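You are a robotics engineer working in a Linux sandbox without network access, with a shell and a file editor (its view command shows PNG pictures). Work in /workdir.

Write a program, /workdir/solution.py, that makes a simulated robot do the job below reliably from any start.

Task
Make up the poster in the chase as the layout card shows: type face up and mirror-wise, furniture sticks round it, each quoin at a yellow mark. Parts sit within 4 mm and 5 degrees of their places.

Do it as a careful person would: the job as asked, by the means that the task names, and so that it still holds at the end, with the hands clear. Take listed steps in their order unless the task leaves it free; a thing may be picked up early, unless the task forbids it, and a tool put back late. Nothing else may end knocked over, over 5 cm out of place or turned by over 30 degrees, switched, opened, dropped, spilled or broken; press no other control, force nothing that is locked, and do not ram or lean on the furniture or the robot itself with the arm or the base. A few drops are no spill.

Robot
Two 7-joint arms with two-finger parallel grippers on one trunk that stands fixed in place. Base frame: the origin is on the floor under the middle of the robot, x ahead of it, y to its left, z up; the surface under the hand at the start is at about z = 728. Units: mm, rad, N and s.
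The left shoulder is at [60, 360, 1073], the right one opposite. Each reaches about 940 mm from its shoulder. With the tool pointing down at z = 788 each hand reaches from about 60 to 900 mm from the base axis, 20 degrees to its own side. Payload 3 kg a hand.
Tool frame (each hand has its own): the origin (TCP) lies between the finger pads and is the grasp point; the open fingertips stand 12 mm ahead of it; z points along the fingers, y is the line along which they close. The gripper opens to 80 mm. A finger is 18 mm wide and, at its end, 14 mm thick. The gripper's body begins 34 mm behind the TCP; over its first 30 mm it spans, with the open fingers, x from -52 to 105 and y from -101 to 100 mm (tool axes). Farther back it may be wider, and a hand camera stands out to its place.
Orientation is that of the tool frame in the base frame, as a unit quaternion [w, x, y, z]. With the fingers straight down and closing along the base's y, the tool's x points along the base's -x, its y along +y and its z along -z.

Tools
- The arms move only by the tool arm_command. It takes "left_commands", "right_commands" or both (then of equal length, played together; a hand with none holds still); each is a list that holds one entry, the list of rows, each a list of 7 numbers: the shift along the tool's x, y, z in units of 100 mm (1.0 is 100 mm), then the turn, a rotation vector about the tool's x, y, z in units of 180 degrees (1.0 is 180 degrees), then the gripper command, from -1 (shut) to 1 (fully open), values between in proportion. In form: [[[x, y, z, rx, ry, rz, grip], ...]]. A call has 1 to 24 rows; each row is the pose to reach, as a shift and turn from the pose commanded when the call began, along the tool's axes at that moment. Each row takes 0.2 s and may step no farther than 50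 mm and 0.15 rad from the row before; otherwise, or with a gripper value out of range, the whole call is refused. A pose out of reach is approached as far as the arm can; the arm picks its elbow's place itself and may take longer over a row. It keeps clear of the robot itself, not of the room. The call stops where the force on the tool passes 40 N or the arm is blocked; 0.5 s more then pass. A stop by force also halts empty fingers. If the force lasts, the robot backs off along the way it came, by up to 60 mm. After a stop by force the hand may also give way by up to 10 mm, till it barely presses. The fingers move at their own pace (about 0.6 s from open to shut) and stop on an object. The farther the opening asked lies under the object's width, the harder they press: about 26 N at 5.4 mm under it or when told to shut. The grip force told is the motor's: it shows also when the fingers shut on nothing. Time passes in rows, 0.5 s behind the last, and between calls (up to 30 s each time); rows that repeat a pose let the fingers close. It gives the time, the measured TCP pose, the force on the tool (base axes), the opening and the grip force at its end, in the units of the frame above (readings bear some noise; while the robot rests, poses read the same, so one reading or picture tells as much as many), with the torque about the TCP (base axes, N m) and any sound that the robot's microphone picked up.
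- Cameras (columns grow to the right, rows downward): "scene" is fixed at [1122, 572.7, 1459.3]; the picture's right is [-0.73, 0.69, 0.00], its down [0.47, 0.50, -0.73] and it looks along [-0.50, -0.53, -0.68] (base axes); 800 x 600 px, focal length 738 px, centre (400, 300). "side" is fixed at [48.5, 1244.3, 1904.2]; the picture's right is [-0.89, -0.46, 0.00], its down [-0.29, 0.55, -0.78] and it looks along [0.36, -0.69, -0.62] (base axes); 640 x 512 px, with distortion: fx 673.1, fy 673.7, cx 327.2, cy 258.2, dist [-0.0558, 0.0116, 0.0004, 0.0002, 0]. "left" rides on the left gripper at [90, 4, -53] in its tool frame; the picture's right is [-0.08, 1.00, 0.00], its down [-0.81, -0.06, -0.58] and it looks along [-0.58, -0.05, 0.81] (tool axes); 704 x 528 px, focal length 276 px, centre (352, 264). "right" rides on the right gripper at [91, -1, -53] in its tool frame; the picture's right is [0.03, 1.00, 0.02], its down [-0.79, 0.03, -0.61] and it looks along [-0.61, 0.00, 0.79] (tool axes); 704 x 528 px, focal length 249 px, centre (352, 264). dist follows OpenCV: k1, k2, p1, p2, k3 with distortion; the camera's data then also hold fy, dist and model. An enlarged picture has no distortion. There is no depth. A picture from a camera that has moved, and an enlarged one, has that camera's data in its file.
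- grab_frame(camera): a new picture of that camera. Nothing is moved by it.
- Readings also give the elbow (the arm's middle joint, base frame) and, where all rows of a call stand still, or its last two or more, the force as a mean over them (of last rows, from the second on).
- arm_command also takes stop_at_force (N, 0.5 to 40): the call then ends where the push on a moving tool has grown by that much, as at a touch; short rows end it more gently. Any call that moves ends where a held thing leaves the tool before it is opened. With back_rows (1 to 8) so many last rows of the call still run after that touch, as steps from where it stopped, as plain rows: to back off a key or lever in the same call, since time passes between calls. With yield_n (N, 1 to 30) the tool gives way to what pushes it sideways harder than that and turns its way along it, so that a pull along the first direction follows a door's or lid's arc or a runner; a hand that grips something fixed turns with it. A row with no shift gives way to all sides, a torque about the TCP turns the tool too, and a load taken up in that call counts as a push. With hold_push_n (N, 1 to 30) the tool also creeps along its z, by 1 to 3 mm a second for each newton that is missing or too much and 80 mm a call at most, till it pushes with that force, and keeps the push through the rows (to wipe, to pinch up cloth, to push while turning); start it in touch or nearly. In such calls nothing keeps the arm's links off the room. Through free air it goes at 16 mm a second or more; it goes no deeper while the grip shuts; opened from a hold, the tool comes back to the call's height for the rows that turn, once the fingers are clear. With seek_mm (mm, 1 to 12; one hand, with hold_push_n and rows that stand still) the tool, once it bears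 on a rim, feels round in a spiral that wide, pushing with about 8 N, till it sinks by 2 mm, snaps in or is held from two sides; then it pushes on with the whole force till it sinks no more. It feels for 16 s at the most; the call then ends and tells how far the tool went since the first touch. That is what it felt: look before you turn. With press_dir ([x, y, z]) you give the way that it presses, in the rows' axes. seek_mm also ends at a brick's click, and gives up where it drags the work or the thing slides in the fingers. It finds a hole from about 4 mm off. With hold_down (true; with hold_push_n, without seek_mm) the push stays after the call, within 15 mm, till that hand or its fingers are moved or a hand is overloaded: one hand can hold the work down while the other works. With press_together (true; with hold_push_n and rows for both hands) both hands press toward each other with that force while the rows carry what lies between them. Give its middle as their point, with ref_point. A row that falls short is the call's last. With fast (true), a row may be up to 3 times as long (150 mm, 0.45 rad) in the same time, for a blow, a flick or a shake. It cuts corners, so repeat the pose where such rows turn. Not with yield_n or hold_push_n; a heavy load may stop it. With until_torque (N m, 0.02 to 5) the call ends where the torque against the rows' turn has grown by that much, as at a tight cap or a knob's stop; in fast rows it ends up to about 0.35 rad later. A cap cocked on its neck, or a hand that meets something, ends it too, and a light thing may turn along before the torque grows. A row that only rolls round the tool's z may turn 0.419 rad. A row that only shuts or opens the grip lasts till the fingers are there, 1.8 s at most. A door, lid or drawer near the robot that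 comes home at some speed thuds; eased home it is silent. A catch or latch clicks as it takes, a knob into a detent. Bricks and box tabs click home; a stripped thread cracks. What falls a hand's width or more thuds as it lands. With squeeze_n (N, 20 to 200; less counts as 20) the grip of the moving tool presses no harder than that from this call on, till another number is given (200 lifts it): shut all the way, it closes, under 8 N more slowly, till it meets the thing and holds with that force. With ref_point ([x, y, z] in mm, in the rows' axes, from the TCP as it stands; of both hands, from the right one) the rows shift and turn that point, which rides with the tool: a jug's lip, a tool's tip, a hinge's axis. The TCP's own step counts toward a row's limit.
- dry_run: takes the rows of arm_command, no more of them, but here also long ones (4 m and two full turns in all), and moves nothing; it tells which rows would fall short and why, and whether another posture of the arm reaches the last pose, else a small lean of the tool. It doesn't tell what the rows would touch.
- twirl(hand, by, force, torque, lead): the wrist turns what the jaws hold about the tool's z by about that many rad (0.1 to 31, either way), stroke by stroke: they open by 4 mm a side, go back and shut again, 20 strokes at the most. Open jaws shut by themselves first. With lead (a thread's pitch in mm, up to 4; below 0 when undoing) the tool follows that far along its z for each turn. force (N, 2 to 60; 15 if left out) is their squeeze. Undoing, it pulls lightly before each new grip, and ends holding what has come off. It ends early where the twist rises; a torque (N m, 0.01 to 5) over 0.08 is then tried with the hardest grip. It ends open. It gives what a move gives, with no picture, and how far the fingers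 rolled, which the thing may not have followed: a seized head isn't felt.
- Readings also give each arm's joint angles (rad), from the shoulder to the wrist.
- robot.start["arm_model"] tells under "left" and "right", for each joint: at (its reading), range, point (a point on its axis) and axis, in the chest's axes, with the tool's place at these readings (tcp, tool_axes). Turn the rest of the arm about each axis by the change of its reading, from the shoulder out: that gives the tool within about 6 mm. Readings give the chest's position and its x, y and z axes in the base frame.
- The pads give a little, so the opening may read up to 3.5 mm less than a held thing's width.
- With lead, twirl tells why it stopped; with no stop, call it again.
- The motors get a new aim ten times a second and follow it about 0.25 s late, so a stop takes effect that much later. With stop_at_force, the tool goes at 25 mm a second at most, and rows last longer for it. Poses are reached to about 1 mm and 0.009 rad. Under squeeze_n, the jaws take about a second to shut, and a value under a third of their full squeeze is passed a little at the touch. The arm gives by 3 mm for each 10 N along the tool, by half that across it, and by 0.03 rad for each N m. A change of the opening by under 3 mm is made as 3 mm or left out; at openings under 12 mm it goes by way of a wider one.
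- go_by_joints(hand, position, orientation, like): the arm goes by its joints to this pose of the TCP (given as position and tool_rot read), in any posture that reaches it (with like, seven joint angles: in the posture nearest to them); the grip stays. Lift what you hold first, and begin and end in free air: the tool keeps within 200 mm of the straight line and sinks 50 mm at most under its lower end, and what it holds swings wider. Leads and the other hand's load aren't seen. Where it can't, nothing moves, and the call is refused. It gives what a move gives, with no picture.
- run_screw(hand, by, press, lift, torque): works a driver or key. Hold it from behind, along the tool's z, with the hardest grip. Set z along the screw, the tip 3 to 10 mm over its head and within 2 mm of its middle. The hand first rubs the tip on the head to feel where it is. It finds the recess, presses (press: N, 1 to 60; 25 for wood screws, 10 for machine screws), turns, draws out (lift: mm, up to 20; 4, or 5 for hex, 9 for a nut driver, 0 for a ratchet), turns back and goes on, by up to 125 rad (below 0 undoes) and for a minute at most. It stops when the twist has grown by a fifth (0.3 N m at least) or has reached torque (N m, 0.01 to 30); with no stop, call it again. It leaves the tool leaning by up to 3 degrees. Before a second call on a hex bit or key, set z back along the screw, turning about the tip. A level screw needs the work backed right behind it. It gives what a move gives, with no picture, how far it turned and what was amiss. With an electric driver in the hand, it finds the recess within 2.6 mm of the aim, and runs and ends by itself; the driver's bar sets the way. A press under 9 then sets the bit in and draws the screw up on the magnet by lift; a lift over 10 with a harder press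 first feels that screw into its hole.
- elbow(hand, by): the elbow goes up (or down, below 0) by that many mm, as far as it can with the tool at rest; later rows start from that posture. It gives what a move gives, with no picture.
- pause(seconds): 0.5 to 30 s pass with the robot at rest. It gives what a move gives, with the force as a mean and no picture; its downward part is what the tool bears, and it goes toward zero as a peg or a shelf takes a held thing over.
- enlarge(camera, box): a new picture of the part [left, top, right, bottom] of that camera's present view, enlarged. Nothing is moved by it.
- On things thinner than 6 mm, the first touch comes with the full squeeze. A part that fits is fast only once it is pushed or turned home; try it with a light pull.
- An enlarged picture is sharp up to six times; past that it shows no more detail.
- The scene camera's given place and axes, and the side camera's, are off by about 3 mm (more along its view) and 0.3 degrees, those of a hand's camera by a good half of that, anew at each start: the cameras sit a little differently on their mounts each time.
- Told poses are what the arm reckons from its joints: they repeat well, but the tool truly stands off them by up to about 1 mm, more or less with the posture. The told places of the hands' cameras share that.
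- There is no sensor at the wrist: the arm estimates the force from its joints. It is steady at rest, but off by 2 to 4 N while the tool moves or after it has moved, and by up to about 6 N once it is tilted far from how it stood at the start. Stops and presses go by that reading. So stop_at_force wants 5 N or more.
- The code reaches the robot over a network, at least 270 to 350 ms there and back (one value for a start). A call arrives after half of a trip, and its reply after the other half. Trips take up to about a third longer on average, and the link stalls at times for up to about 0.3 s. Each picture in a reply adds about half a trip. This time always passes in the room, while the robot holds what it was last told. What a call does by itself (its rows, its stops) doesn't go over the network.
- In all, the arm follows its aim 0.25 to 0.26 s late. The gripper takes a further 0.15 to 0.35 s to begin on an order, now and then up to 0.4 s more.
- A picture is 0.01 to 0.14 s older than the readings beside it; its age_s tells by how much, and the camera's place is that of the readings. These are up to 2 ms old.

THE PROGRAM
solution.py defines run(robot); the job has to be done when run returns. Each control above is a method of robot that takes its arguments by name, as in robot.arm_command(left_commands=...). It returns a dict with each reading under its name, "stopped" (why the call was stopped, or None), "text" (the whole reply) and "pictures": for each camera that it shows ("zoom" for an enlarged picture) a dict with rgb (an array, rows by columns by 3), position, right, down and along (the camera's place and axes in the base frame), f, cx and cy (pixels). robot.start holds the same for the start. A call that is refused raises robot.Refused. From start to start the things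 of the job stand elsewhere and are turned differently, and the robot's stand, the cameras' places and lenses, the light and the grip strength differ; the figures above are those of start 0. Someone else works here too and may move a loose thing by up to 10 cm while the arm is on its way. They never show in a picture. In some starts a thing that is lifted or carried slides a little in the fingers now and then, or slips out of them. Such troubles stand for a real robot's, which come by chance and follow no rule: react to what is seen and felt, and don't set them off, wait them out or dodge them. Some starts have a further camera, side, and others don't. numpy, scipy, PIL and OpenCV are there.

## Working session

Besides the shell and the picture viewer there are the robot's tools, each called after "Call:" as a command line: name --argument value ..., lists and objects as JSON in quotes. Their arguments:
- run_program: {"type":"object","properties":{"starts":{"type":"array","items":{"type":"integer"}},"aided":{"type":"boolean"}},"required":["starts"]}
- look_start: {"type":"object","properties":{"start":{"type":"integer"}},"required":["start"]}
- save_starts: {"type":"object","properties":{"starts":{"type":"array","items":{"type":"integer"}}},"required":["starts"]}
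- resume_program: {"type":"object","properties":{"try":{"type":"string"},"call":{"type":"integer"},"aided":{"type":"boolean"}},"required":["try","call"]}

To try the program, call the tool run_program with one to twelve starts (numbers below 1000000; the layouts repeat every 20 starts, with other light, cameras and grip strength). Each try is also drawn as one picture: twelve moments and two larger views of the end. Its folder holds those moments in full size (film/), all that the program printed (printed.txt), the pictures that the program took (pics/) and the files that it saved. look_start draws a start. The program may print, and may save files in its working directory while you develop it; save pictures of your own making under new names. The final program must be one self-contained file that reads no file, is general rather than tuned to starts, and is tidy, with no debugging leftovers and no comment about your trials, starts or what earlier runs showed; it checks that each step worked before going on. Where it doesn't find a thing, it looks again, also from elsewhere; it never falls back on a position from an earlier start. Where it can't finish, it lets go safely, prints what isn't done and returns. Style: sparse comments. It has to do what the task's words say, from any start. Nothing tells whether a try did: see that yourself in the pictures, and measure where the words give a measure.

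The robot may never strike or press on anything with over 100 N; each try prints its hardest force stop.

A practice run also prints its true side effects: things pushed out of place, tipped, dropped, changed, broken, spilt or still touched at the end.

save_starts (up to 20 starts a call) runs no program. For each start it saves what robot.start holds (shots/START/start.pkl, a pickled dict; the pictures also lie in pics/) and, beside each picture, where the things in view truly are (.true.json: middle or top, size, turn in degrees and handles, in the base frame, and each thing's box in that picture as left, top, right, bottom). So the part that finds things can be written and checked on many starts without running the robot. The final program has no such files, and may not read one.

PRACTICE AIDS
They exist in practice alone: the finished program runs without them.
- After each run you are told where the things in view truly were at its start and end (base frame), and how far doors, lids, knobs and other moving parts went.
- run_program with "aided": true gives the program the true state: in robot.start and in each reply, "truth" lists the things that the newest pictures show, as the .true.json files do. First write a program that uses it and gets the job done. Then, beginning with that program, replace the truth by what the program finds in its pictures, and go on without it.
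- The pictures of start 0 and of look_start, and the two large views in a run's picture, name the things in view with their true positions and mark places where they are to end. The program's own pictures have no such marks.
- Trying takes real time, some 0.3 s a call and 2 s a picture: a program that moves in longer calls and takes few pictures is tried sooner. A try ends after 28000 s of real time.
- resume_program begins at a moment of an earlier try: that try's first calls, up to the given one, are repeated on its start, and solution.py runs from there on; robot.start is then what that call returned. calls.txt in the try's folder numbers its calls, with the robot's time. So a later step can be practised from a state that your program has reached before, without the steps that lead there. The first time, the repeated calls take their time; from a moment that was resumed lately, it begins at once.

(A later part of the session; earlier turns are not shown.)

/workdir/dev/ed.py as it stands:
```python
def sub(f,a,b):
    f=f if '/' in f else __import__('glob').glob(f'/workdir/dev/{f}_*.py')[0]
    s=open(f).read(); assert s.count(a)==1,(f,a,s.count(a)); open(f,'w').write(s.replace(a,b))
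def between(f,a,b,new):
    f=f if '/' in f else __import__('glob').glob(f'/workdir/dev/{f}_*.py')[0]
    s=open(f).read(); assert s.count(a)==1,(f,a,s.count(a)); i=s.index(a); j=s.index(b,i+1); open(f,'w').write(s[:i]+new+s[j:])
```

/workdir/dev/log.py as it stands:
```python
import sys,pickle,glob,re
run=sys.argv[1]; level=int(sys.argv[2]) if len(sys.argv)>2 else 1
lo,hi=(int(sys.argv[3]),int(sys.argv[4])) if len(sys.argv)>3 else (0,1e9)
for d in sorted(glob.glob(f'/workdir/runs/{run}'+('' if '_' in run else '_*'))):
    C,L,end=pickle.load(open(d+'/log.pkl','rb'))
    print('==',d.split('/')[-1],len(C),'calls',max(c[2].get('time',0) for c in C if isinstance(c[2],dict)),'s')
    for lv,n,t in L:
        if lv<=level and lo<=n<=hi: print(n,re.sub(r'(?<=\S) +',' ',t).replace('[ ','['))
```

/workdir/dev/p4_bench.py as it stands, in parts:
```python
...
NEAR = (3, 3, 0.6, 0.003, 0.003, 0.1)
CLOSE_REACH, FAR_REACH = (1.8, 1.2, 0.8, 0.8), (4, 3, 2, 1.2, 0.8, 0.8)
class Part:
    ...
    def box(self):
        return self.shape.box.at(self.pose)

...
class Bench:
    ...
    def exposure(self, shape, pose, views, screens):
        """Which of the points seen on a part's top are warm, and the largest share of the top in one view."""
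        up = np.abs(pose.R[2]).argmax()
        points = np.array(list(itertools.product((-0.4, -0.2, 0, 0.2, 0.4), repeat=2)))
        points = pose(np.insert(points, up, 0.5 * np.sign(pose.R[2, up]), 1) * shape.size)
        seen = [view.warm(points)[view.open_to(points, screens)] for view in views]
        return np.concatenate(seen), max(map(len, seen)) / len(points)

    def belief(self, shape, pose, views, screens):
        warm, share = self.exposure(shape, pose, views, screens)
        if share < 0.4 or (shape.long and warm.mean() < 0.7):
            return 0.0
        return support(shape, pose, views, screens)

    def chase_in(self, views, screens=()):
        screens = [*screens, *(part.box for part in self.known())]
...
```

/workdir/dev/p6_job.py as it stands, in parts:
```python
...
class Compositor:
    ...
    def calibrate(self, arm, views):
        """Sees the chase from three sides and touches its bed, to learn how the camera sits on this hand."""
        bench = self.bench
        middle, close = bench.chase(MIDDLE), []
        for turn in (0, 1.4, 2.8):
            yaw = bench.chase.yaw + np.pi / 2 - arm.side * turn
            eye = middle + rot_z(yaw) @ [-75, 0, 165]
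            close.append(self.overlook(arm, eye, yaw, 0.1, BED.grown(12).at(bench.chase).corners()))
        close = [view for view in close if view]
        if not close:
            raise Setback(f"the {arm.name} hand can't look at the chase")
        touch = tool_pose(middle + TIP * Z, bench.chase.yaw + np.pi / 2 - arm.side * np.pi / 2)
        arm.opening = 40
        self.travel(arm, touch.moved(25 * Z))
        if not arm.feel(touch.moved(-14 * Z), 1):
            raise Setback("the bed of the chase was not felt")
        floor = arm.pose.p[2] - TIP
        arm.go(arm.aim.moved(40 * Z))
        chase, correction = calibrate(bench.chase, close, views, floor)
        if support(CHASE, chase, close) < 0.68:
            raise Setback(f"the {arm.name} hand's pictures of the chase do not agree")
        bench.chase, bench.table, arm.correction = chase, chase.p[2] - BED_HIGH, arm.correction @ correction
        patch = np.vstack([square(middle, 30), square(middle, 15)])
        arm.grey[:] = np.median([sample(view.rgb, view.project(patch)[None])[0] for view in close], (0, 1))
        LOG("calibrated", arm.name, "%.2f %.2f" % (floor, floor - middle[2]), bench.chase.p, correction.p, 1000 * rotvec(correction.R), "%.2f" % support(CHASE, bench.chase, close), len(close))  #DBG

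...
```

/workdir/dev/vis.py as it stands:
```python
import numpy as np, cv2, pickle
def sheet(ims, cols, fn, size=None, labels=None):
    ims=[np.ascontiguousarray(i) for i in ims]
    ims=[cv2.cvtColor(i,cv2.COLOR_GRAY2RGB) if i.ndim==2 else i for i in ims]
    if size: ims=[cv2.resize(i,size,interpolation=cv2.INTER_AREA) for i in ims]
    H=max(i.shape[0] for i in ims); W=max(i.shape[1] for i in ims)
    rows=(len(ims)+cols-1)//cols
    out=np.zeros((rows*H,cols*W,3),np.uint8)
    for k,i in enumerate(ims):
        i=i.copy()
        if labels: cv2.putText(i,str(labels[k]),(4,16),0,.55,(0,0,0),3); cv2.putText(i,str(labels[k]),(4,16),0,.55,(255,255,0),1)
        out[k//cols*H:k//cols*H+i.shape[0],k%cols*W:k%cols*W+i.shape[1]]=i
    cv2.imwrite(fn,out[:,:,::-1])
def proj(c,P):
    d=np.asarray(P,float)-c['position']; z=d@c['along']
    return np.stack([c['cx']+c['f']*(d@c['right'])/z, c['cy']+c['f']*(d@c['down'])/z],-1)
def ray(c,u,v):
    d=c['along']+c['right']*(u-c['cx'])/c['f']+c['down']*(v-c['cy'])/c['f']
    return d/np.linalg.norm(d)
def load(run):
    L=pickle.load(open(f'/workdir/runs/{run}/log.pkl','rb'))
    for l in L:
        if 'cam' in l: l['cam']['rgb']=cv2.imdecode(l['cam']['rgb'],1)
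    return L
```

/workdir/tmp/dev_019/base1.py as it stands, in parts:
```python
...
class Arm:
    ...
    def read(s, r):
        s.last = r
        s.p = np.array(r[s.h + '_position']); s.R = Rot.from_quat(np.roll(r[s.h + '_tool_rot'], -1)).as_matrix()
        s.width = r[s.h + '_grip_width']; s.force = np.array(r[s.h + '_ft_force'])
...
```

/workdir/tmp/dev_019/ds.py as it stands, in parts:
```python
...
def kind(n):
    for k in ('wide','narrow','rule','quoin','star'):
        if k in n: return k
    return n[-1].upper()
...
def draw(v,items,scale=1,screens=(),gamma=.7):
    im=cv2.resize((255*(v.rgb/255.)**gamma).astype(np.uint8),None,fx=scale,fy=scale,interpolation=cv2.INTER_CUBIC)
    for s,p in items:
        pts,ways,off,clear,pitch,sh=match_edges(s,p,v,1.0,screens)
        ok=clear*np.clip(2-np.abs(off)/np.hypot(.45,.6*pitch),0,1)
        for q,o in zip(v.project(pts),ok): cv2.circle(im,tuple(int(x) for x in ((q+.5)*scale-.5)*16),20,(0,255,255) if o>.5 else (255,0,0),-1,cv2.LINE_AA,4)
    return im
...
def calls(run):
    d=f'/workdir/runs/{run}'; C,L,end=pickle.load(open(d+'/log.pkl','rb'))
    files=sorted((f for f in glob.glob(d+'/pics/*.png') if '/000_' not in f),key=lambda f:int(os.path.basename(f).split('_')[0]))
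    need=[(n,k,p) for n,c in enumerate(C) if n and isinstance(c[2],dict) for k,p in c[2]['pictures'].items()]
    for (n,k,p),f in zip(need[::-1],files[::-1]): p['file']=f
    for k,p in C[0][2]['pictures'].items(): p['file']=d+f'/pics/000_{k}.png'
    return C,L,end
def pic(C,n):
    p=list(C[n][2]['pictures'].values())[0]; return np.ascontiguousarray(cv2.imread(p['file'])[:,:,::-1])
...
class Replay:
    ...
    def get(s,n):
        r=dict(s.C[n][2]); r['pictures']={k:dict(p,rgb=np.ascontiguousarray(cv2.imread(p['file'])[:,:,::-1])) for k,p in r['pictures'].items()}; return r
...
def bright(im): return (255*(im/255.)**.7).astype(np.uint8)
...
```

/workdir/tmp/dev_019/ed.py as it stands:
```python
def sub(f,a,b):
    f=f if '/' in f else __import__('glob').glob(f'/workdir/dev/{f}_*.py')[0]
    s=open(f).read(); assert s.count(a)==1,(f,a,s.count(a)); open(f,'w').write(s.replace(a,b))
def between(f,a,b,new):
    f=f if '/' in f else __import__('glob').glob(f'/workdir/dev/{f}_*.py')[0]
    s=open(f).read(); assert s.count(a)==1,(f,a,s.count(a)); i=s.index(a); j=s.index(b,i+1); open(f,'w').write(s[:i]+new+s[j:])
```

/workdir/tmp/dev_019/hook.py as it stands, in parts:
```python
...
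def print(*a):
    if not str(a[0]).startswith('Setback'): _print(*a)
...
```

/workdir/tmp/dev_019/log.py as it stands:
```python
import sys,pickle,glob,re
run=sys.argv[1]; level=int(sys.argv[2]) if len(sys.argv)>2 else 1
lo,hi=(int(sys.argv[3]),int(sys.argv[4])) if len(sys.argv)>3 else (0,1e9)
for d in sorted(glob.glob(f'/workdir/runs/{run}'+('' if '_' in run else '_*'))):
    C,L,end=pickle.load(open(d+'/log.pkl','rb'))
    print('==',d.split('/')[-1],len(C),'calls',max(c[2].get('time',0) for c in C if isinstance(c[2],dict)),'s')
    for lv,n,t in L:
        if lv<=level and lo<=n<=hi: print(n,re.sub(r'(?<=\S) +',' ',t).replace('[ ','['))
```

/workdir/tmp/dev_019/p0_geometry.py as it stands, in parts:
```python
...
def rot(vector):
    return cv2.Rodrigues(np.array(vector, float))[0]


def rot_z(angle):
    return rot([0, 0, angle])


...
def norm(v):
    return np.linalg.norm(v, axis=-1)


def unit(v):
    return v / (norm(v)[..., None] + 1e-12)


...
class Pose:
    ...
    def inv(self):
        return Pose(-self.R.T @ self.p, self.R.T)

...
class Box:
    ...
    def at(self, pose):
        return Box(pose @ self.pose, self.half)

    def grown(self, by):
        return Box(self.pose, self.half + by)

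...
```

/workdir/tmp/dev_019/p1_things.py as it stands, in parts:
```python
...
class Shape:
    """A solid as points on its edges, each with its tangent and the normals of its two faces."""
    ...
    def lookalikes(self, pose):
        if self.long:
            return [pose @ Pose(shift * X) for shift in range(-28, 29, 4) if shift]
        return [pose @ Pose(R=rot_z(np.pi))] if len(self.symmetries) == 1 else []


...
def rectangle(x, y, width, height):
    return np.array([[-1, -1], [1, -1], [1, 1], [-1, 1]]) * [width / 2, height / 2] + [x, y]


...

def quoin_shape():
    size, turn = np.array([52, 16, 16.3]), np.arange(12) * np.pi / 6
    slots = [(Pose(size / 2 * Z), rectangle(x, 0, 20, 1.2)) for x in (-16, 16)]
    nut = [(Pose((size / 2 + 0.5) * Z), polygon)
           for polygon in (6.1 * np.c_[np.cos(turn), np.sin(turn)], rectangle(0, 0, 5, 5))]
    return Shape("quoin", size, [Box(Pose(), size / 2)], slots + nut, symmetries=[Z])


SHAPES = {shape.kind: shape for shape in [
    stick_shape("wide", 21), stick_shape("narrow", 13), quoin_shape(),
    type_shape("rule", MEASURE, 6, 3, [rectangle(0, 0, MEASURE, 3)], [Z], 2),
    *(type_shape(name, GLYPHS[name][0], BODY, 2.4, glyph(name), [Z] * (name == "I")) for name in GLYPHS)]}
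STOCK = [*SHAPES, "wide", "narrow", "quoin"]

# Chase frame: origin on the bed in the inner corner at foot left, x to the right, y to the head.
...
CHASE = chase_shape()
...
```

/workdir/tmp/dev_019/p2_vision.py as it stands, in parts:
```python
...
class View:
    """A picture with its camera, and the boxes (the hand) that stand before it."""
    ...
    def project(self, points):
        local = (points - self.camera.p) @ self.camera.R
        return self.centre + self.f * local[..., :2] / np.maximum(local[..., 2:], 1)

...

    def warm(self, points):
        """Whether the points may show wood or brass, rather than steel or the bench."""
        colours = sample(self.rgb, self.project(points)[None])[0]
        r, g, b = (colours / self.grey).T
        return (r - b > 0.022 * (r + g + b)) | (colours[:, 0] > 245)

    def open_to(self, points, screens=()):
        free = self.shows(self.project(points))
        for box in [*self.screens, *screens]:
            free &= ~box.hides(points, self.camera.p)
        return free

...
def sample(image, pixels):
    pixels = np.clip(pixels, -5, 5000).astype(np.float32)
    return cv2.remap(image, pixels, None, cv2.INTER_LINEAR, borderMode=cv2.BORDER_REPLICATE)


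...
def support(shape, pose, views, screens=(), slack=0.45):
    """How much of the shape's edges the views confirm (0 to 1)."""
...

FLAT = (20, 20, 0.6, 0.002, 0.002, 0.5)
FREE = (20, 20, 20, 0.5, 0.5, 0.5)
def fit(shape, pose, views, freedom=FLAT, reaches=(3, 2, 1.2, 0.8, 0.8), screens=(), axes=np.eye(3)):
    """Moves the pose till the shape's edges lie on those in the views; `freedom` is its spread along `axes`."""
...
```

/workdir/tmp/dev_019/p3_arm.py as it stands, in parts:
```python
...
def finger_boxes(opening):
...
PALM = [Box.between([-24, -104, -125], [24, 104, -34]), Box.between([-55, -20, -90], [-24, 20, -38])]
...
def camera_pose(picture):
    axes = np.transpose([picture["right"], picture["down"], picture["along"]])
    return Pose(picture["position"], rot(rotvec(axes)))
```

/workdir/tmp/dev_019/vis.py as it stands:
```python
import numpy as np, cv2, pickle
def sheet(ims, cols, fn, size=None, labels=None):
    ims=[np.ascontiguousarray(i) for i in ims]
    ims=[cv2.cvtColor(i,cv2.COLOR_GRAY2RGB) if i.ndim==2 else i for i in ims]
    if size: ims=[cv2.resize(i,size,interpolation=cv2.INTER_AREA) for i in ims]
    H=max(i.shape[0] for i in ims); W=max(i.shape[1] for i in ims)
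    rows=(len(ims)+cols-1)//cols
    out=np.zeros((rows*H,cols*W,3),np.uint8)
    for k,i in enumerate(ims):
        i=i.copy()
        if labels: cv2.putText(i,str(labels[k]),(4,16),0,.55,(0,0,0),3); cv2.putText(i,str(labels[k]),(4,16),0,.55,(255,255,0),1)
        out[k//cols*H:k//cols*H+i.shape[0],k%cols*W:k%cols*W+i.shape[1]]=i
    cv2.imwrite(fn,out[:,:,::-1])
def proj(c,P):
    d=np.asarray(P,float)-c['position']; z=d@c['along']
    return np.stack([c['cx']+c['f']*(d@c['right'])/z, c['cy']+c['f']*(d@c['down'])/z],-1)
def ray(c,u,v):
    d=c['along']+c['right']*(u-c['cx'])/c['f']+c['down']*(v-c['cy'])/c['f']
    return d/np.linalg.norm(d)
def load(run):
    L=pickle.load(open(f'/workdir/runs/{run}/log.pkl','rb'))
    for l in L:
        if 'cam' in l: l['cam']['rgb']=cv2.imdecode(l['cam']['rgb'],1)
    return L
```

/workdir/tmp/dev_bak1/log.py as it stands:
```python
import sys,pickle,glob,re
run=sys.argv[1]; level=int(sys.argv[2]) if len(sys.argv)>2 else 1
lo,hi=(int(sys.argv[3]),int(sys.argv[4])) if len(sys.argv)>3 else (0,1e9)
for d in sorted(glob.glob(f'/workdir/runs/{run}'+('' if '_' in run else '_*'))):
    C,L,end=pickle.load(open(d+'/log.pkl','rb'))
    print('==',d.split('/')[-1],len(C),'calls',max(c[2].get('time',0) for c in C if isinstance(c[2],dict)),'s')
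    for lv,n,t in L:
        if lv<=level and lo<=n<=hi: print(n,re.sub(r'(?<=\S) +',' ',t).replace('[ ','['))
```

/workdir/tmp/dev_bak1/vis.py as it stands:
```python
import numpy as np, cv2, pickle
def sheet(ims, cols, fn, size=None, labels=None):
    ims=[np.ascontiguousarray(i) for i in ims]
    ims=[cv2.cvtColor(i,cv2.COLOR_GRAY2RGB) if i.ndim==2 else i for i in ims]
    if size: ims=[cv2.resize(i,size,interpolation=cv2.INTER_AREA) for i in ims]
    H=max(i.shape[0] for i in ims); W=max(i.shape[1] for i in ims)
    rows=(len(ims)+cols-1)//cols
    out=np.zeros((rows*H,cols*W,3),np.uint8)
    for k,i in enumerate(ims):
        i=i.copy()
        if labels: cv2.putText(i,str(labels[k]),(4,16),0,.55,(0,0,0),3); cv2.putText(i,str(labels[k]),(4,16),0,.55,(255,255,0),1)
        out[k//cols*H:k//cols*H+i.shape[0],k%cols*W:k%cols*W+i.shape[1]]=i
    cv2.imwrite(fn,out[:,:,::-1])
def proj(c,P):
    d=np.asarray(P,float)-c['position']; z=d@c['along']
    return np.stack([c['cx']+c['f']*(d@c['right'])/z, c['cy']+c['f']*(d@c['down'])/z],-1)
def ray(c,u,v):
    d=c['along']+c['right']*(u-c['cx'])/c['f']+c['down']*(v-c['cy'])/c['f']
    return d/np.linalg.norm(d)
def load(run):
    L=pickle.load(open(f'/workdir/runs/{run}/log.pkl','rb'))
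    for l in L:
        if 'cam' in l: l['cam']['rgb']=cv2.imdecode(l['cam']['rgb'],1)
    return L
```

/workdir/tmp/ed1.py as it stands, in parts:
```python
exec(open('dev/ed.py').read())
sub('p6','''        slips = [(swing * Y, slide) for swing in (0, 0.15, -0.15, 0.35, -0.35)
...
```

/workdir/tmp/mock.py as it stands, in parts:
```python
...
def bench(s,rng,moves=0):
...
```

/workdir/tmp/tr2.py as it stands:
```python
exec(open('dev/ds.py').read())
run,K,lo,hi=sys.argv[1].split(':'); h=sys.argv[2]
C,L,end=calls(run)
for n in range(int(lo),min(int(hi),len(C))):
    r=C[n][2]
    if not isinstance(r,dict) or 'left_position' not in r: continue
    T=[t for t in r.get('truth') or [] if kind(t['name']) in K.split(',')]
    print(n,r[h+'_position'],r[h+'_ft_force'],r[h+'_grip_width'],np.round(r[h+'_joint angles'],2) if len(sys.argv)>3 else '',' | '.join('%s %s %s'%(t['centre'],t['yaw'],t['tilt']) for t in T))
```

```bash
cd /workdir && python3 tmp/tr2.py 021_start67:quoin:378:448 right | cut -c1-170; python3 dev/log.py 021_start67 3 378 450 | grep -v chase | grep -i "quoin\|hold\|grip\|entry" | cut -c1-150
```

```text
378 [447.7, -301.5, 799.8] [-0.3, -0.3, -0.2] 61.6  [448.0, -302.0, 747.0] -150.0 0
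379 [448.5, -301.1, 777.9] [-0.3, -0.8, 0.1] 61.6  [448.0, -302.0, 747.0] -150.0 0
380 [448.1, -300.2, 758.1] [0.5, -1.2, 0.3] 61.6  [448.0, -302.0, 747.0] -150.0 0
381 [448.1, -300.4, 758.2] [0.6, -1.3, 0.6] 51.3  [448.0, -301.0, 747.0] -150.0 0
382 [447.6, -300.8, 778.0] [0.3, -0.5, -1.0] 46.0  [439.0, -287.0, 746.0] -150.0 90
383 [447.2, -301.0, 817.8] [0.1, -0.7, -1.3] 46.0  [439.0, -287.0, 746.0] -150.0 90
384 [488.3, -405.0, 880.4] [0.0, -0.4, 0.4] 80.0  [439.0, -287.0, 746.0] -150.0 90
386 [407.5, -305.3, 880.1] [0.6, -1.3, 0.4] 80.0  [439.0, -287.0, 746.0] -150.0 90
388 [488.0, -206.1, 879.6] [0.6, -0.7, 0.0] 80.0  [439.0, -287.0, 746.0] -150.0 90
390 [634.9, -125.9, 849.9] [1.0, -1.1, 1.2] 80.0  [439.0, -287.0, 746.0] -150.0 90
392 [555.0, -25.4, 850.2] [0.2, -1.5, 1.4] 80.0  [439.0, -287.0, 746.0] -150.0 90
394 [634.9, 74.1, 850.7] [-0.3, -1.6, 0.3] 80.0  [439.0, -287.0, 746.0] -150.0 90
396 [442.2, -292.8, 798.9] [0.4, -0.6, 0.6] 80.0  [439.0, -287.0, 746.0] -150.0 90
398 [442.3, -292.8, 798.9] [-0.1, -0.6, 0.5] 62.0  [439.0, -287.0, 746.0] -150.0 90
399 [447.4, -301.3, 778.0] [1.4, -1.1, 1.1] 62.0  [439.0, -287.0, 746.0] -150.0 90
400 [443.4, -293.6, 757.2] [1.6, -0.9, 0.0] 62.0  [439.0, -287.0, 746.0] -150.0 90
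401 [443.4, -293.9, 756.6] [1.4, -0.8, -0.2] 51.3  [439.0, -286.0, 746.0] -150.0 90
402 [443.1, -293.6, 776.4] [1.3, -0.2, -3.5] 51.3  [439.0, -286.0, 766.0] -150.0 90
403 [436.3, -274.1, 797.4] [-1.4, -0.1, -0.2] 51.3  [440.0, -281.0, 786.0] -150.0 163
405 [436.3, -273.9, 796.9] [-1.5, -0.5, -0.4] 51.3  [440.0, -280.0, 786.0] -150.0 164
406 [436.6, -274.0, 766.2] [-2.4, -0.5, -0.1] 51.3  [441.0, -281.0, 755.0] -150.0 164
407 [436.8, -273.9, 761.1] [-1.0, -0.6, 0.4] 51.3  [441.0, -281.0, 750.0] -150.0 164
408 [436.9, -274.0, 761.2] [-0.9, -0.3, 1.1] 56.3  [439.0, -278.0, 747.0] -150.0 180
409 [436.5, -274.5, 781.9] [-1.8, -0.6, -1.2] 56.3  [439.0, -278.0, 747.0] -150.0 180
410 [436.8, -274.6, 816.3] [-2.1, -0.5, -0.4] 80.0  [439.0, -278.0, 747.0] -150.0 180
412 [621.2, -489.8, 999.1] [0.2, -0.6, -1.3] 80.0  [439.0, -278.0, 747.0] -150.0 180
413 [621.5, -489.8, 999.2] [0.5, -0.6, -1.1] 80.0  [439.0, -278.0, 747.0] -150.0 180
414 [621.3, -489.9, 999.2] [-0.1, -1.0, -0.3] 80.0  [439.0, -278.0, 747.0] -150.0 180
415 [621.3, -489.8, 999.3] [-0.5, -0.7, -0.4] 80.0  [439.0, -278.0, 747.0] -150.0 180
416 [621.3, -489.7, 999.3] [-0.5, -0.6, -0.3] 80.0  [439.0, -278.0, 747.0] -150.0 180
417 [621.4, -489.7, 999.3] [-0.5, -0.7, -0.4] 80.0  [439.0, -278.0, 747.0] -150.0 180
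418 [621.3, -489.7, 999.3] [-0.5, -0.7, -0.3] 80.0  [439.0, -278.0, 747.0] -150.0 180
419 [621.4, -489.7, 999.2] [-0.5, -0.7, -0.3] 80.0  [439.0, -278.0, 747.0] -150.0 180
420 [621.4, -489.7, 999.2] [-0.8, -0.6, -0.1] 80.0  [439.0, -278.0, 747.0] -150.0 180
422 [621.3, -489.7, 999.3] [-0.4, -0.9, 0.1] 80.0  [439.0, -278.0, 747.0] -150.0 180
423 [621.3, -489.8, 999.3] [-0.6, -0.9, 0.3] 80.0  [439.0, -278.0, 747.0] -150.0 180
425 [621.2, -489.9, 999.4] [-0.3, -1.6, -0.1] 80.0  [439.0, -278.0, 747.0] -150.0 180
427 [621.4, -489.9, 999.4] [0.2, -1.4, 0.6] 80.0  [439.0, -278.0, 747.0] -150.0 180
429 [621.5, -489.8, 999.4] [-0.3, -1.2, -0.5] 80.0  [439.0, -278.0, 747.0] -150.0 180
430 [439.4, -278.0, 798.9] [-0.5, -1.0, 0.4] 80.0  [439.0, -278.0, 747.0] -150.0 180
432 [439.5, -278.1, 798.9] [-0.5, -0.8, 0.7] 62.0  [439.0, -278.0, 747.0] -150.0 180
433 [439.4, -277.6, 777.7] [0.0, -1.1, 0.8] 62.0  [439.0, -278.0, 747.0] -150.0 180
434 [439.5, -277.4, 757.4] [1.0, -1.2, 1.3] 62.0  [439.0, -278.0, 747.0] -150.0 180
435 [439.5, -277.4, 757.9] [1.0, -1.2, 1.3] 51.3  [440.0, -278.0, 747.0] -150.0 180
436 [439.6, -278.3, 777.7] [0.8, -0.5, -1.7] 51.3  [440.0, -279.0, 766.0] -150.0 180
437 [532.0, -24.2, 794.4] [0.4, -1.2, -1.4] 51.3  [533.0, -25.0, 783.0] -84.0 180
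439 [532.4, -23.3, 793.7] [0.5, -1.2, -1.4] 51.3  [533.0, -24.0, 783.0] -84.0 180
440 [532.2, -23.7, 784.4] [0.2, -1.2, -1.0] 51.3  [533.0, -24.0, 773.0] -84.0 179
441 [531.2, -23.4, 773.9] [-1.0, -1.1, -1.1] 51.3  [532.0, -23.0, 763.0] -83.0 179
442 [531.4, -23.4, 774.1] [-0.6, -1.1, -0.6] 56.3  [532.0, -24.0, 753.0] -83.0 180
443 [531.3, -23.7, 793.9] [-0.8, -1.8, -1.1] 56.3  [532.0, -24.0, 753.0] -83.0 180
444 [531.0, -23.4, 829.4] [0.8, -1.5, -0.6] 80.0  [532.0, -24.0, 753.0] -83.0 180
446 [610.1, -436.3, 980.1] [-0.2, 0.4, -0.7] 80.0  [532.0, -24.0, 753.0] -83.0 180
447 [620.0, -490.0, 1000.5] [0.3, -0.5, -0.4] 80.0  [532.0, -24.0, 753.0] -83.0 180
381    gripped -0.7000000000000028 [0.03 0.43 0.04]
383 CHORE hunt ['quoin'] 1
389    tumbled quoin [0.75 0.74 0.74 0.74]
389    tumbled quoin [0.75 0.74 0.74 0.74]
389    tumbled quoin [0.76 0.75 0.75 0.74]
389    refresh quoin [0.75 0.75] 0.51 [-0.08 0.23 -0.15]
395 CHORE fill ['foot quoin'] 2
397    refresh quoin [0.72 0.71] 0.64 [0.55 -0.25 0.01]
401    gripped -0.7000000000000028 [0.19 -0.42 0.12]
402    aside quoin [0. -0.3 0.96] [440. -280. 748.5]
404    hold 0.72 54 [-2.11 -0.15 1.06] [0. -1.32 0.02]
404    entry [0. 0. 0.] gap 10.0 height 0.3
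411    refresh quoin [0.29 0.71] 0.68 [-0.86 2.68 -0.32]
428 CHORE fill ['foot quoin'] 3
428 foot quoin right short 0.0 [0. 0. 11.35] [440. -277. 746.]
431    refresh quoin [0.66 0.65] 0.50 [-0.23 -0.54 0.17]
435    gripped -0.7000000000000028 [0.2 0.27 -0.12]
438    hold 0.75 54 [0.46 -0. -0.48] [-0.19 -0.24 0.32]
438    entry [0. -0.25 -0. ] gap 0.8 height 10.7
445    refresh quoin [0.69 0.69] 0.53 [-0. 0.11 -0.07]
445    set foot quoin [-0.25 -0.74 -0. ] 0.003
445 CHORE fill ['right quoin'] 1
445 right quoin left short 0.0 [0. 0. 11.35] [408. 173. 746.]
450    refresh quoin [0.89 0.89] 0.00 [-1.42 0.85 -0.12]
```

```bash
cd /workdir && cat > tmp/q1.py <<'E'
exec(open('dev/ds.py').read())
C,L,e=calls('021_start67')
ims=[];lab=[]
for n in (385,387,389,397,404,411,431,438,445,480,482,484,486):
    if not (isinstance(C[n][2],dict) and C[n][2]['pictures']): n+=1
    p=list(C[n][2]['pictures'].values())[0]; v=View(pic(C,n),camera_pose(p),p['f'],[p['cx']-.5,p['cy']-.5])
    T=[t for t in C[n][2].get('truth') or [] if 'quoin' in t['name']]
    c=np.array(T[0]['centre']) if n<470 else np.array([446.6,156.4,747])
    q=v.project(c); r=int(38*v.f/norm(v.camera.p-c)*1.1)
    M=np.array([[200/r,0,200-q[0]*200/r],[0,200/r,150-q[1]*200/r]])
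    ims.append(bright(cv2.warpAffine(v.rgb,M,(400,300),flags=cv2.INTER_CUBIC))); lab.append(str(n))
sheet(ims[:12],4,'tmp/a.png',size=(400,300),labels=lab[:12])
E
python3 tmp/q1.py
```

```text
(no output)
```

View /workdir/tmp/a.png

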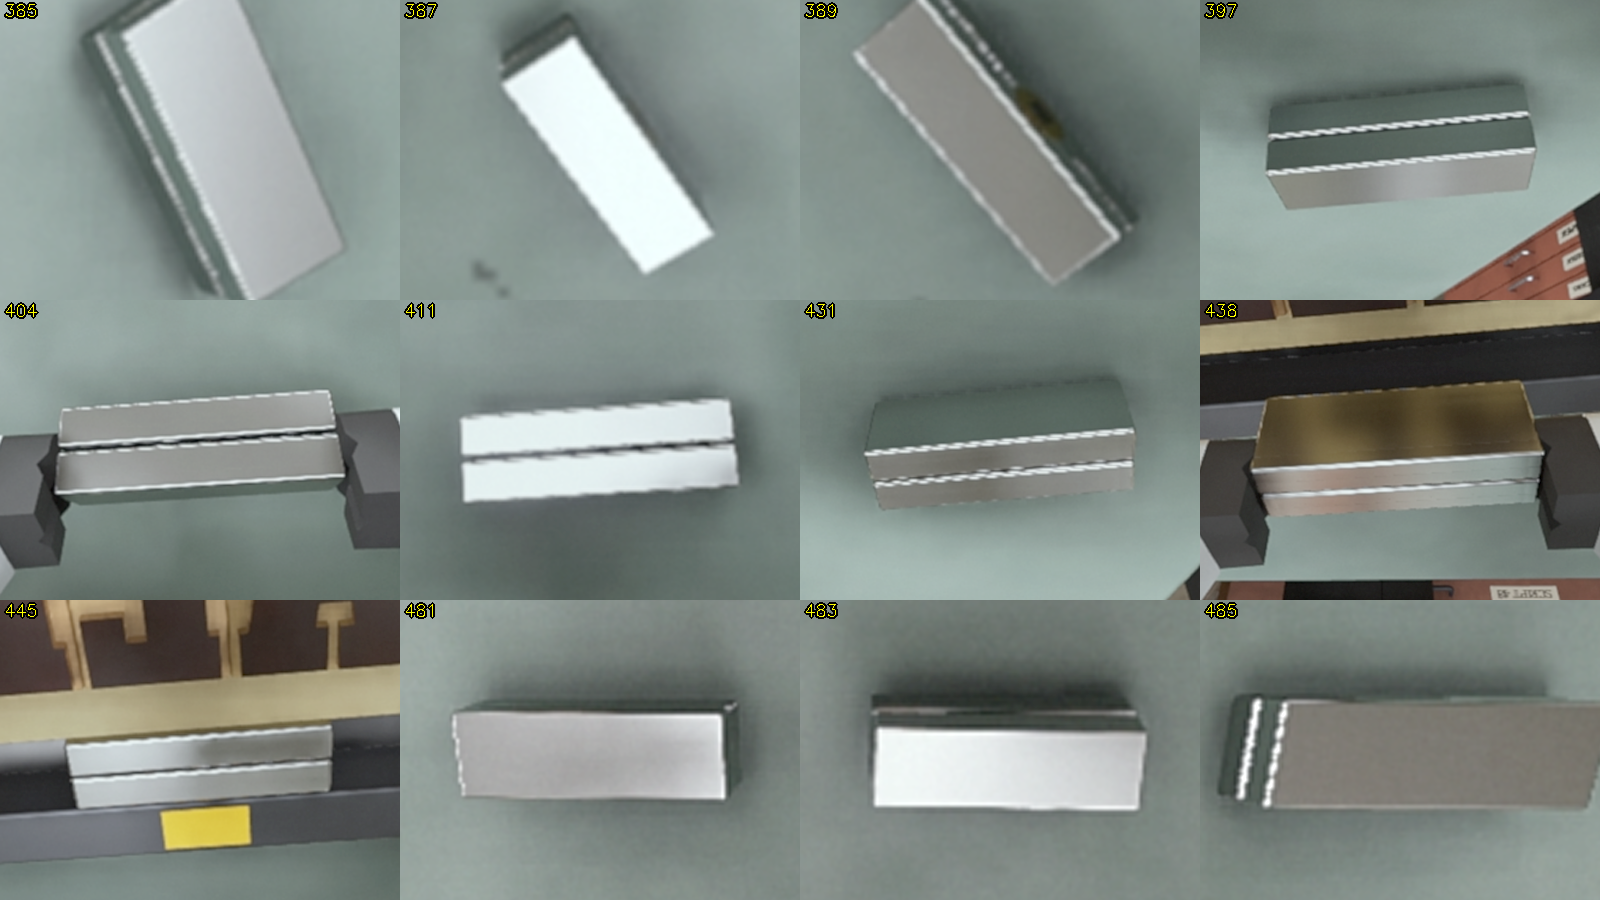

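```bash
cd /workdir && cat > tmp/q2.py <<'E'
# crops of the listed quoin from logged pictures -> tmp/quoins.pkl
exec(open('dev/ds.py').read())
out=[]; rng=np.random.default_rng(0)
for d in sorted(glob.glob('runs/01[5-9]_*')+glob.glob('runs/02[0-9]_*')):
    run=os.path.basename(d)
    try: C,L,e=calls(run)
    except Exception: continue
    picks=[]
    for n,c in enumerate(C):
        if c[0]!='enlarge' or not isinstance(c[2],dict): continue
        T=[t for t in c[2].get('truth') or [] if 'quoin' in t['name']]
        if not T: continue
        p=c[2]['pictures']['zoom']; dist=norm(np.array(p['position'])-T[0]['centre'])
        if dist<330 and rng.random()<(1 if T[0]['tilt']>60 and dist<150 else .5 if T[0]['tilt']>60 else .7 if dist<150 else .12): picks.append((n,p,T[0],c))
    for n,p,t,c in picks[-40:]:
        h=c[1]['camera']; rgb=pic(C,n); cam=camera_pose(p); loc=cam.inv()(t['centre']); q=np.array([p['cx']-.5,p['cy']-.5])+p['f']*loc[:2]/loc[2]
        if loc[2]<20 or not (10<q[0]<rgb.shape[1]-10 and 10<q[1]<rgb.shape[0]-10): continue
        r=int(48*p['f']/loc[2]); lo=np.maximum(q.astype(int)-r,0); crop=rgb[lo[1]:int(q[1])+r,lo[0]:int(q[0])+r].copy()
        tool=Pose(c[2][h+'_position'],Rotation.from_quat(np.roll(c[2][h+'_tool_rot'],-1)).as_matrix())
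        others=[(kind(o['name']),o['centre'],o['yaw']) for o in c[2]['truth'] if o is not t and o['tilt']<10]
        out.append(dict(run=run,n=n,png=cv2.imencode('.png',crop)[1],cam=(cam.p,cam.R),f=p['f'],centre=np.array([p['cx']-.5,p['cy']-.5])-lo,tool=(tool.p,tool.R),width=c[2][h+'_grip_width'],t=t,others=others,chase=e['chase']))
pickle.dump(out,open('tmp/quoins.pkl','wb')); print(len(out),collections.Counter(round(o['t']['tilt']/90) for o in out))
E
time python3 tmp/q2.py
cat > tmp/q3.py <<'E'
exec(open('dev/ds.py').read())
Q=pickle.load(open('tmp/quoins.pkl','rb'))
ims=[];lab=[]
Q=[q for q in Q if q['t']['tilt']<5]
for q in Q[::len(Q)//35][:35]:
    ims.append(bright(cv2.imdecode(q['png'],1))); lab.append(q['run'][9:]+':%d'%q['n'])
sheet(ims,7,'tmp/a.png',size=(210,200),labels=lab)
E
python3 tmp/q3.py
```

```text
Traceback (most recent call last):
  File "/workdir/tmp/q2.py", line 19, in <module>
    tool=Pose(c[2][h+'_position'],Rotation.from_quat(np.roll(c[2][h+'_tool_rot'],-1)).as_matrix())
              ~~~~^^^^^^^^^^^^^^^
KeyError: 'right_position'

real	0m0.586s
user	0m0.701s
sys	0m0.056s
Traceback (most recent call last):
  File "/workdir/tmp/q3.py", line 2, in <module>
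    Q=pickle.load(open('tmp/quoins.pkl','rb'))
                  ~~~~^^^^^^^^^^^^^^^^^^^^^^^
FileNotFoundError: [Errno 2] No such file or directory: 'tmp/quoins.pkl'
```

View /workdir/tmp/a.png

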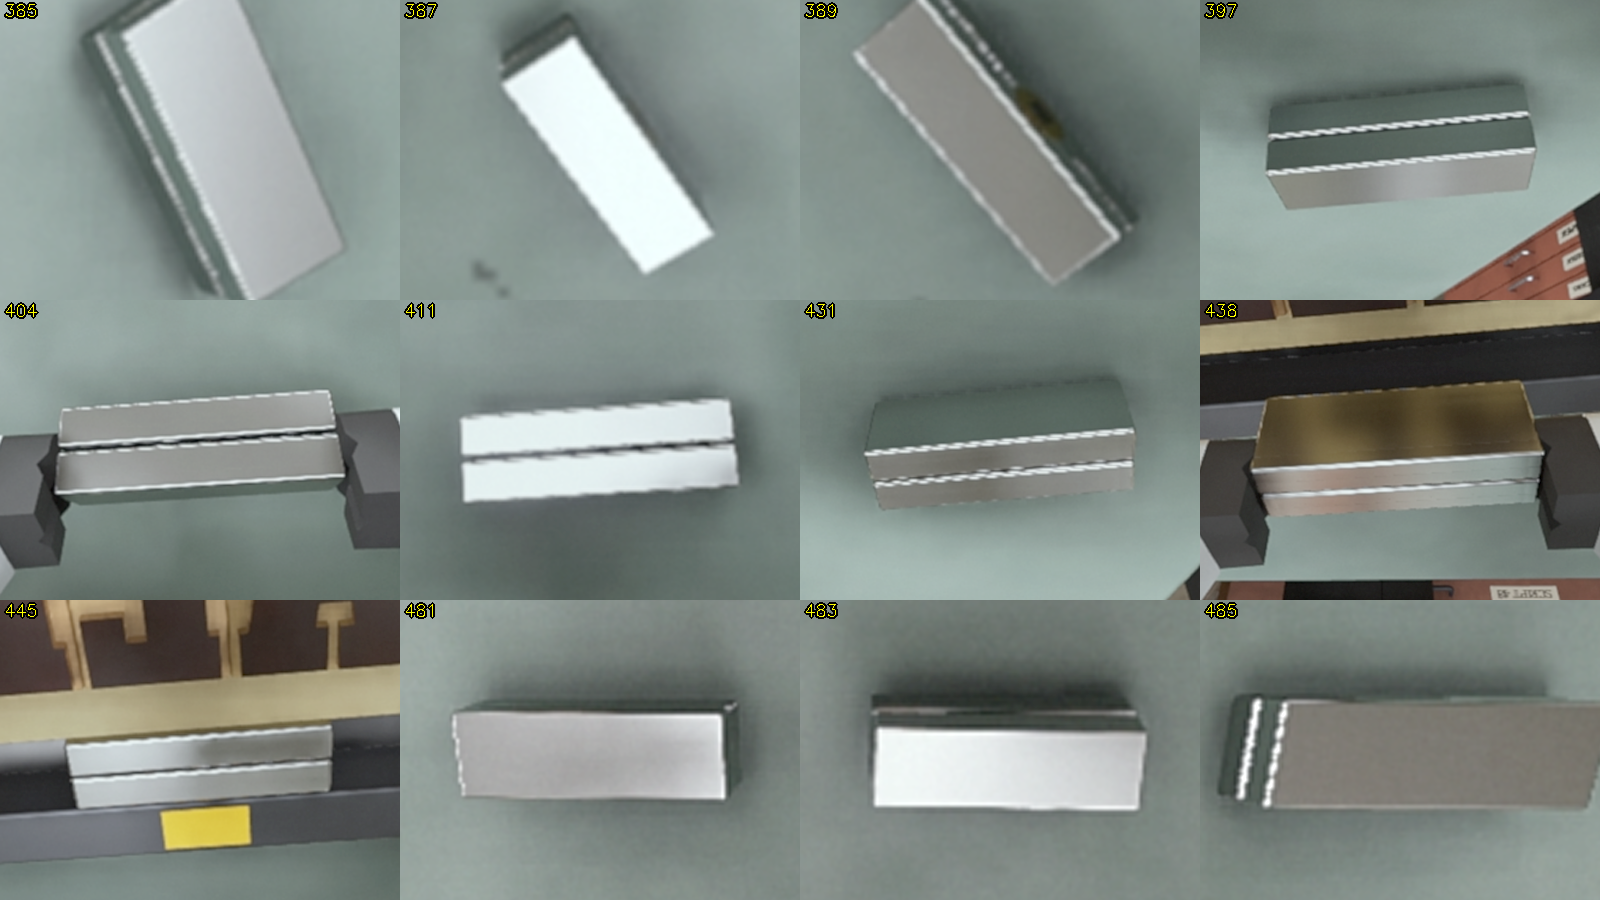

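```bash
cd /workdir && python3 - <<'E'
s=open('tmp/q2.py').read()
s=s.replace("        tool=Pose(c[2][h+'_position'],Rotation.from_quat(np.roll(c[2][h+'_tool_rot'],-1))","        r0=next(x[2] for x in C[n::-1] if isinstance(x[2],dict) and h+'_position' in x[2])\n        tool=Pose(r0[h+'_position'],Rotation.from_quat(np.roll(r0[h+'_tool_rot'],-1))").replace("c[2][h+'_grip_width']","r0[h+'_grip_width']")
open('tmp/q2.py','w').write(s)
E
time python3 tmp/q2.py && python3 tmp/q3.py && cp tmp/a.png tmp/b.png
```

```text
191 Counter({0: 153, 2: 38})
real	0m11.744s
user	0m9.646s
sys	0m0.480s
```

View /workdir/tmp/b.png

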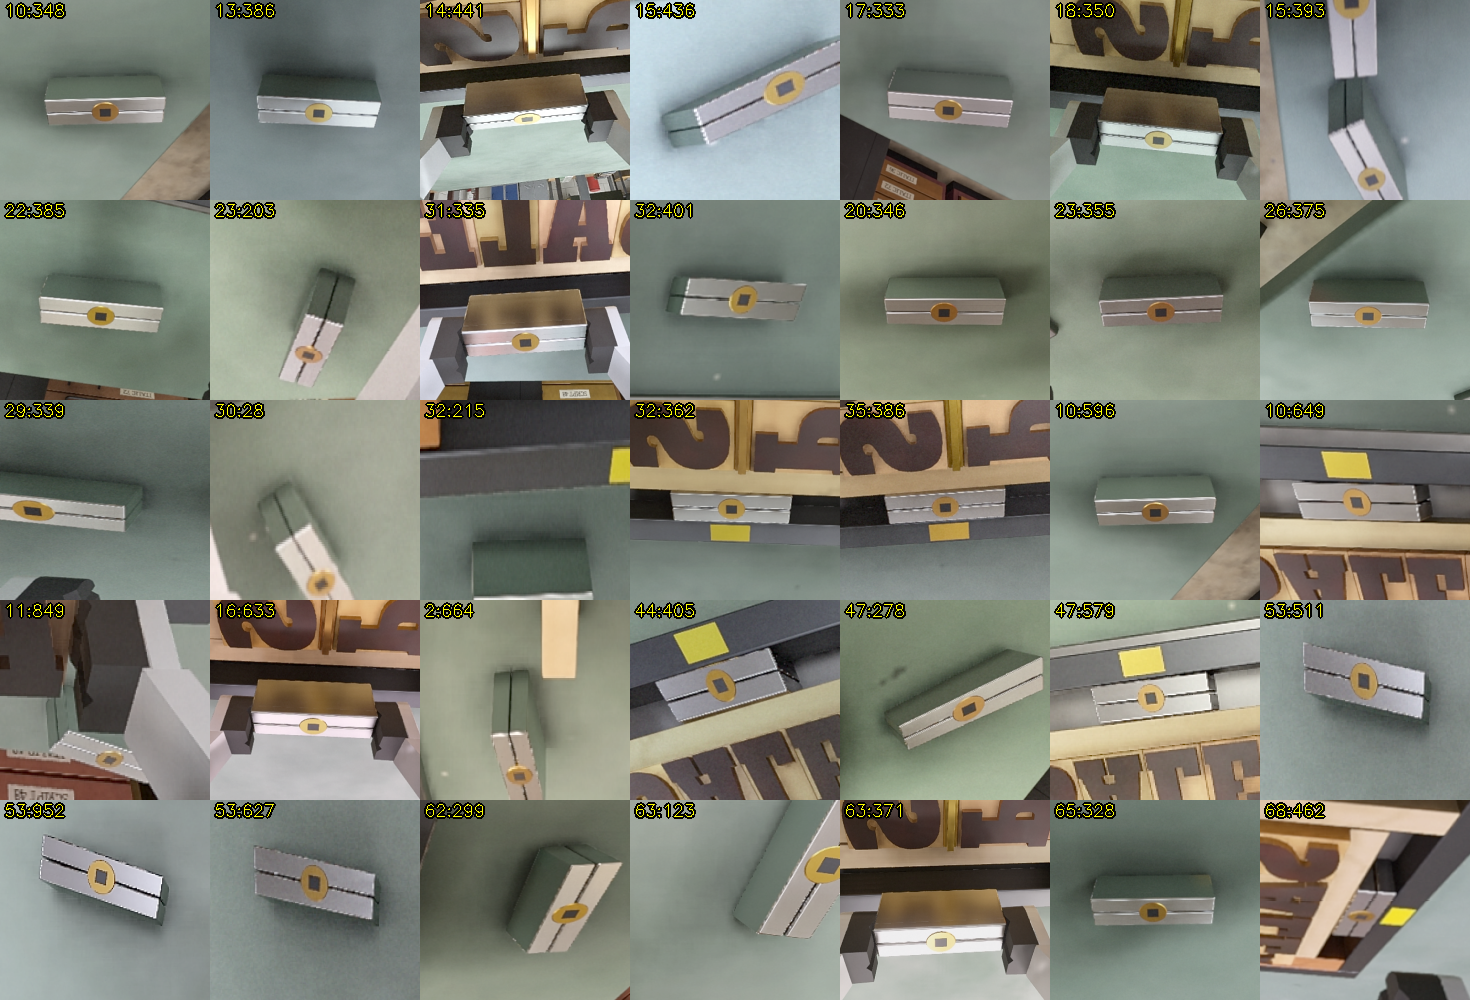

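```bash
cd /workdir && python3 - <<'E'
exec(open('dev/ed.py').read())
between('p1',"def quoin_shape():","SHAPES = {",'''def quoin_shape():
    """Two steel halves with a seam all round; only the brass nut tells the top from the bottom."""
    size, turn = np.array([52, 16, 16.3]), np.arange(12) * np.pi / 6
    seam = [(Pose(size / 2 * Z), rectangle(x, 0, 20, 1.2)) for x in (-16, 16)]
    for quarter, length in ((1, 16), (2, 52), (3, 16)):
        face = rot(quarter * np.pi / 2 * Y)
        seam.append((Pose(size / 2 * face[:, 2], face), rectangle(0, 0, length, 1.2)))
    nut = [(Pose((size / 2 + 0.5) * Z), polygon)
           for polygon in (6.1 * np.c_[np.cos(turn), np.sin(turn)], rectangle(0, 0, 5, 5))]
    return Shape("quoin", size, [Box(Pose(), size / 2)], seam + nut, symmetries=[Z])


NUT_AND_STEEL = np.c_[np.vstack([[(4.4, 0), (0, 4.4), (-4.4, 0), (0, -4.4)], rectangle(0, 0, 22, 8)]), np.full(8, 8.6)]
''')
sub('p1','''        return [pose @ Pose(R=rot_z(np.pi))] if len''','''        if self.kind == "quoin":
            return [pose @ Pose(R=rot(quarter * np.pi / 2 * X)) for quarter in (1, 2, 3)]
        return [pose @ Pose(R=rot_z(np.pi))] if len''')
sub('p2','''    def warm(self, points):
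        """Whether the points may show wood or brass, rather than steel or the bench."""
        colours = sample(self.rgb, self.project(points)[None])[0]
''','''    def colours(self, points):
        return sample(self.rgb, self.project(points)[None])[0].astype(float)

    def warm(self, points):
        """Whether the points may show wood or brass, rather than steel or the bench."""
        colours = self.colours(points)
''')
sub('p6',"np.median([sample(view.rgb, view.project(patch)[None])[0] for view in close], (0, 1))","np.median([view.colours(patch) for view in close], (0, 1))")
sub('p2','''FLAT = (20, 20, 0.6''','''def nut_seen(quoin, views, screens):
    """1 if a quoin's nut shows where this pose puts it, -1 if it does not, 0 where no view tells."""
    points, votes = quoin(NUT_AND_STEEL), 0
    for view in views:
        if unit(view.camera.p - points[0]) @ quoin.R[:, 2] > 0.2 and view.open_to(points, screens).all():
            colours = view.colours(points) + 1
            nut, steel = (colours[:, 2] / colours.sum(1)).reshape(2, 4).mean(1)
            LOG("nut", steel - nut, level=4)  #DBG
            votes += np.clip((steel - nut - 0.02) / 0.01, -1, 1)
    return np.clip(votes, -1, 1)


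FLAT = (20, 20, 0.6''')
sub('p4',"        return support(shape, pose, views, screens)\n\n    def chase_in","        nut = nut_seen(pose, views, screens) if shape.kind == \"quoin\" else 0\n        return support(shape, pose, views, screens) + min(0.1 * nut, 0.3 * nut)\n\n    def chase_in")
E
cat > tmp/q4.py <<'E'
exec(open('dev/ds.py').read())
Q=pickle.load(open('tmp/quoins.pkl','rb')); S=SHAPES['quoin']; got=[]
def LOG(*a,level=1): got.append(a[1])
res={0:[],2:[]}
for q in Q:
    tool=Pose(*q['tool']); t=q['t']
    v=View(cv2.imdecode(q['png'],1),Pose(*q['cam']),q['f'],q['centre'],[b.grown(1).at(tool) for b in finger_boxes(q['width'])+PALM])
    if 8<t['tilt']<172: continue
    k=round(t['tilt']/90)
    scr=[b.at(Pose(*q['chase'])).grown(-.5) for b in CHASE.screens]+[SHAPES[a].box.at(Pose(c,rot_z(np.radians(y)))).grown(-.5) for a,c,y in q['others'] if norm(np.subtract(c,t['centre']))<120]
    p=fit(S,Pose(t['centre'],rot_z(np.radians(t['yaw']))@rot(k*np.pi/2*X)),[v],(3,3,2,.01,.01,.1),FAR_REACH,scr)
    b=Bench()
    if b.exposure(S,p,[v],scr)[1]<.7: continue
    got.clear(); s=[b.belief(S,p,[v],scr)]; c=got[0] if got else np.nan
    s+=[b.belief(S,fit(S,l,[v],NEAR,FAR_REACH,scr),[v],scr) for l in S.lookalikes(p)]
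    res[k].append((c,*s,q['n'],int(q['run'][9:])))
for k in res:
    a=np.array(res[k]); print(k,len(a),'contrast',np.nanpercentile(a[:,0],[0,2,10,50,90,100])*100,np.isnan(a[:,0]).sum())
    print(' own',np.percentile(a[:,1],[0,2,10,50,90])); m=a[:,1]-a[:,2:5].max(1); print(' margin',np.percentile(m,[0,2,10,50,90])); print(a[np.argsort(m)[:5]])
E
python3 tmp/q4.py
```

```text
0 132 contrast [-3.12  3.87  9.27 15.86 20.29 25.62] 8
 own [0.09 0.44 0.76 0.96 1.03]
 margin [-0.41 -0.17  0.09  0.19  0.23]
[[  0.06   0.32   0.     0.73   0.3  303.    32.  ]
 [ -0.03   0.09   0.33   0.42   0.33 113.    15.  ]
 [  0.02   0.51   0.59   0.7    0.63 500.    15.  ]
 [   nan   0.56   0.47   0.73   0.42 664.     2.  ]
 [  0.02   0.29   0.25   0.45  -0.04 237.    74.  ]]
2 37 contrast [nan nan nan nan nan nan] 37
 own [0.64 0.64 0.7  0.78 0.86]
 margin [-0.11 -0.09 -0.02  0.02  0.15]
[[   nan   0.67   0.74   0.25   0.77 592.    67.  ]
 [   nan   0.64   0.69   0.25   0.73 568.    67.  ]
 [   nan   0.82   0.84   0.75   0.82 514.    67.  ]
 [   nan   0.74   0.77   0.39   0.73 638.    67.  ]
 [   nan   0.82   0.84   0.57   0.82 543.    67.  ]]
numpy/lib/_nanfunctions_impl.py:1406: RuntimeWarning: All-NaN slice encountered
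  return _nanquantile_unchecked(
```

```bash
cd /workdir && python3 - <<'E'
s=open('tmp/q4.py').read()
s=s.replace("    res[k].append","    if k==0 and s[0]-max(s[1:])<.06: ims.append(draw(v,[(S,p)])); lab.append('%s:%d %.2f %.2f c%.2f'%(q['run'][9:],q['n'],s[0],max(s[1:]),c))\n    res[k].append").replace("res={0:[],2:[]}","res={0:[],2:[]};ims=[];lab=[]")
s=s[:s.index('for k in res')]+"sheet(ims,4,'tmp/b.png',size=(330,280),labels=lab)\n"
open('tmp/q5.py','w').write(s)
E
python3 tmp/q5.py
```

```text
(no output)
```

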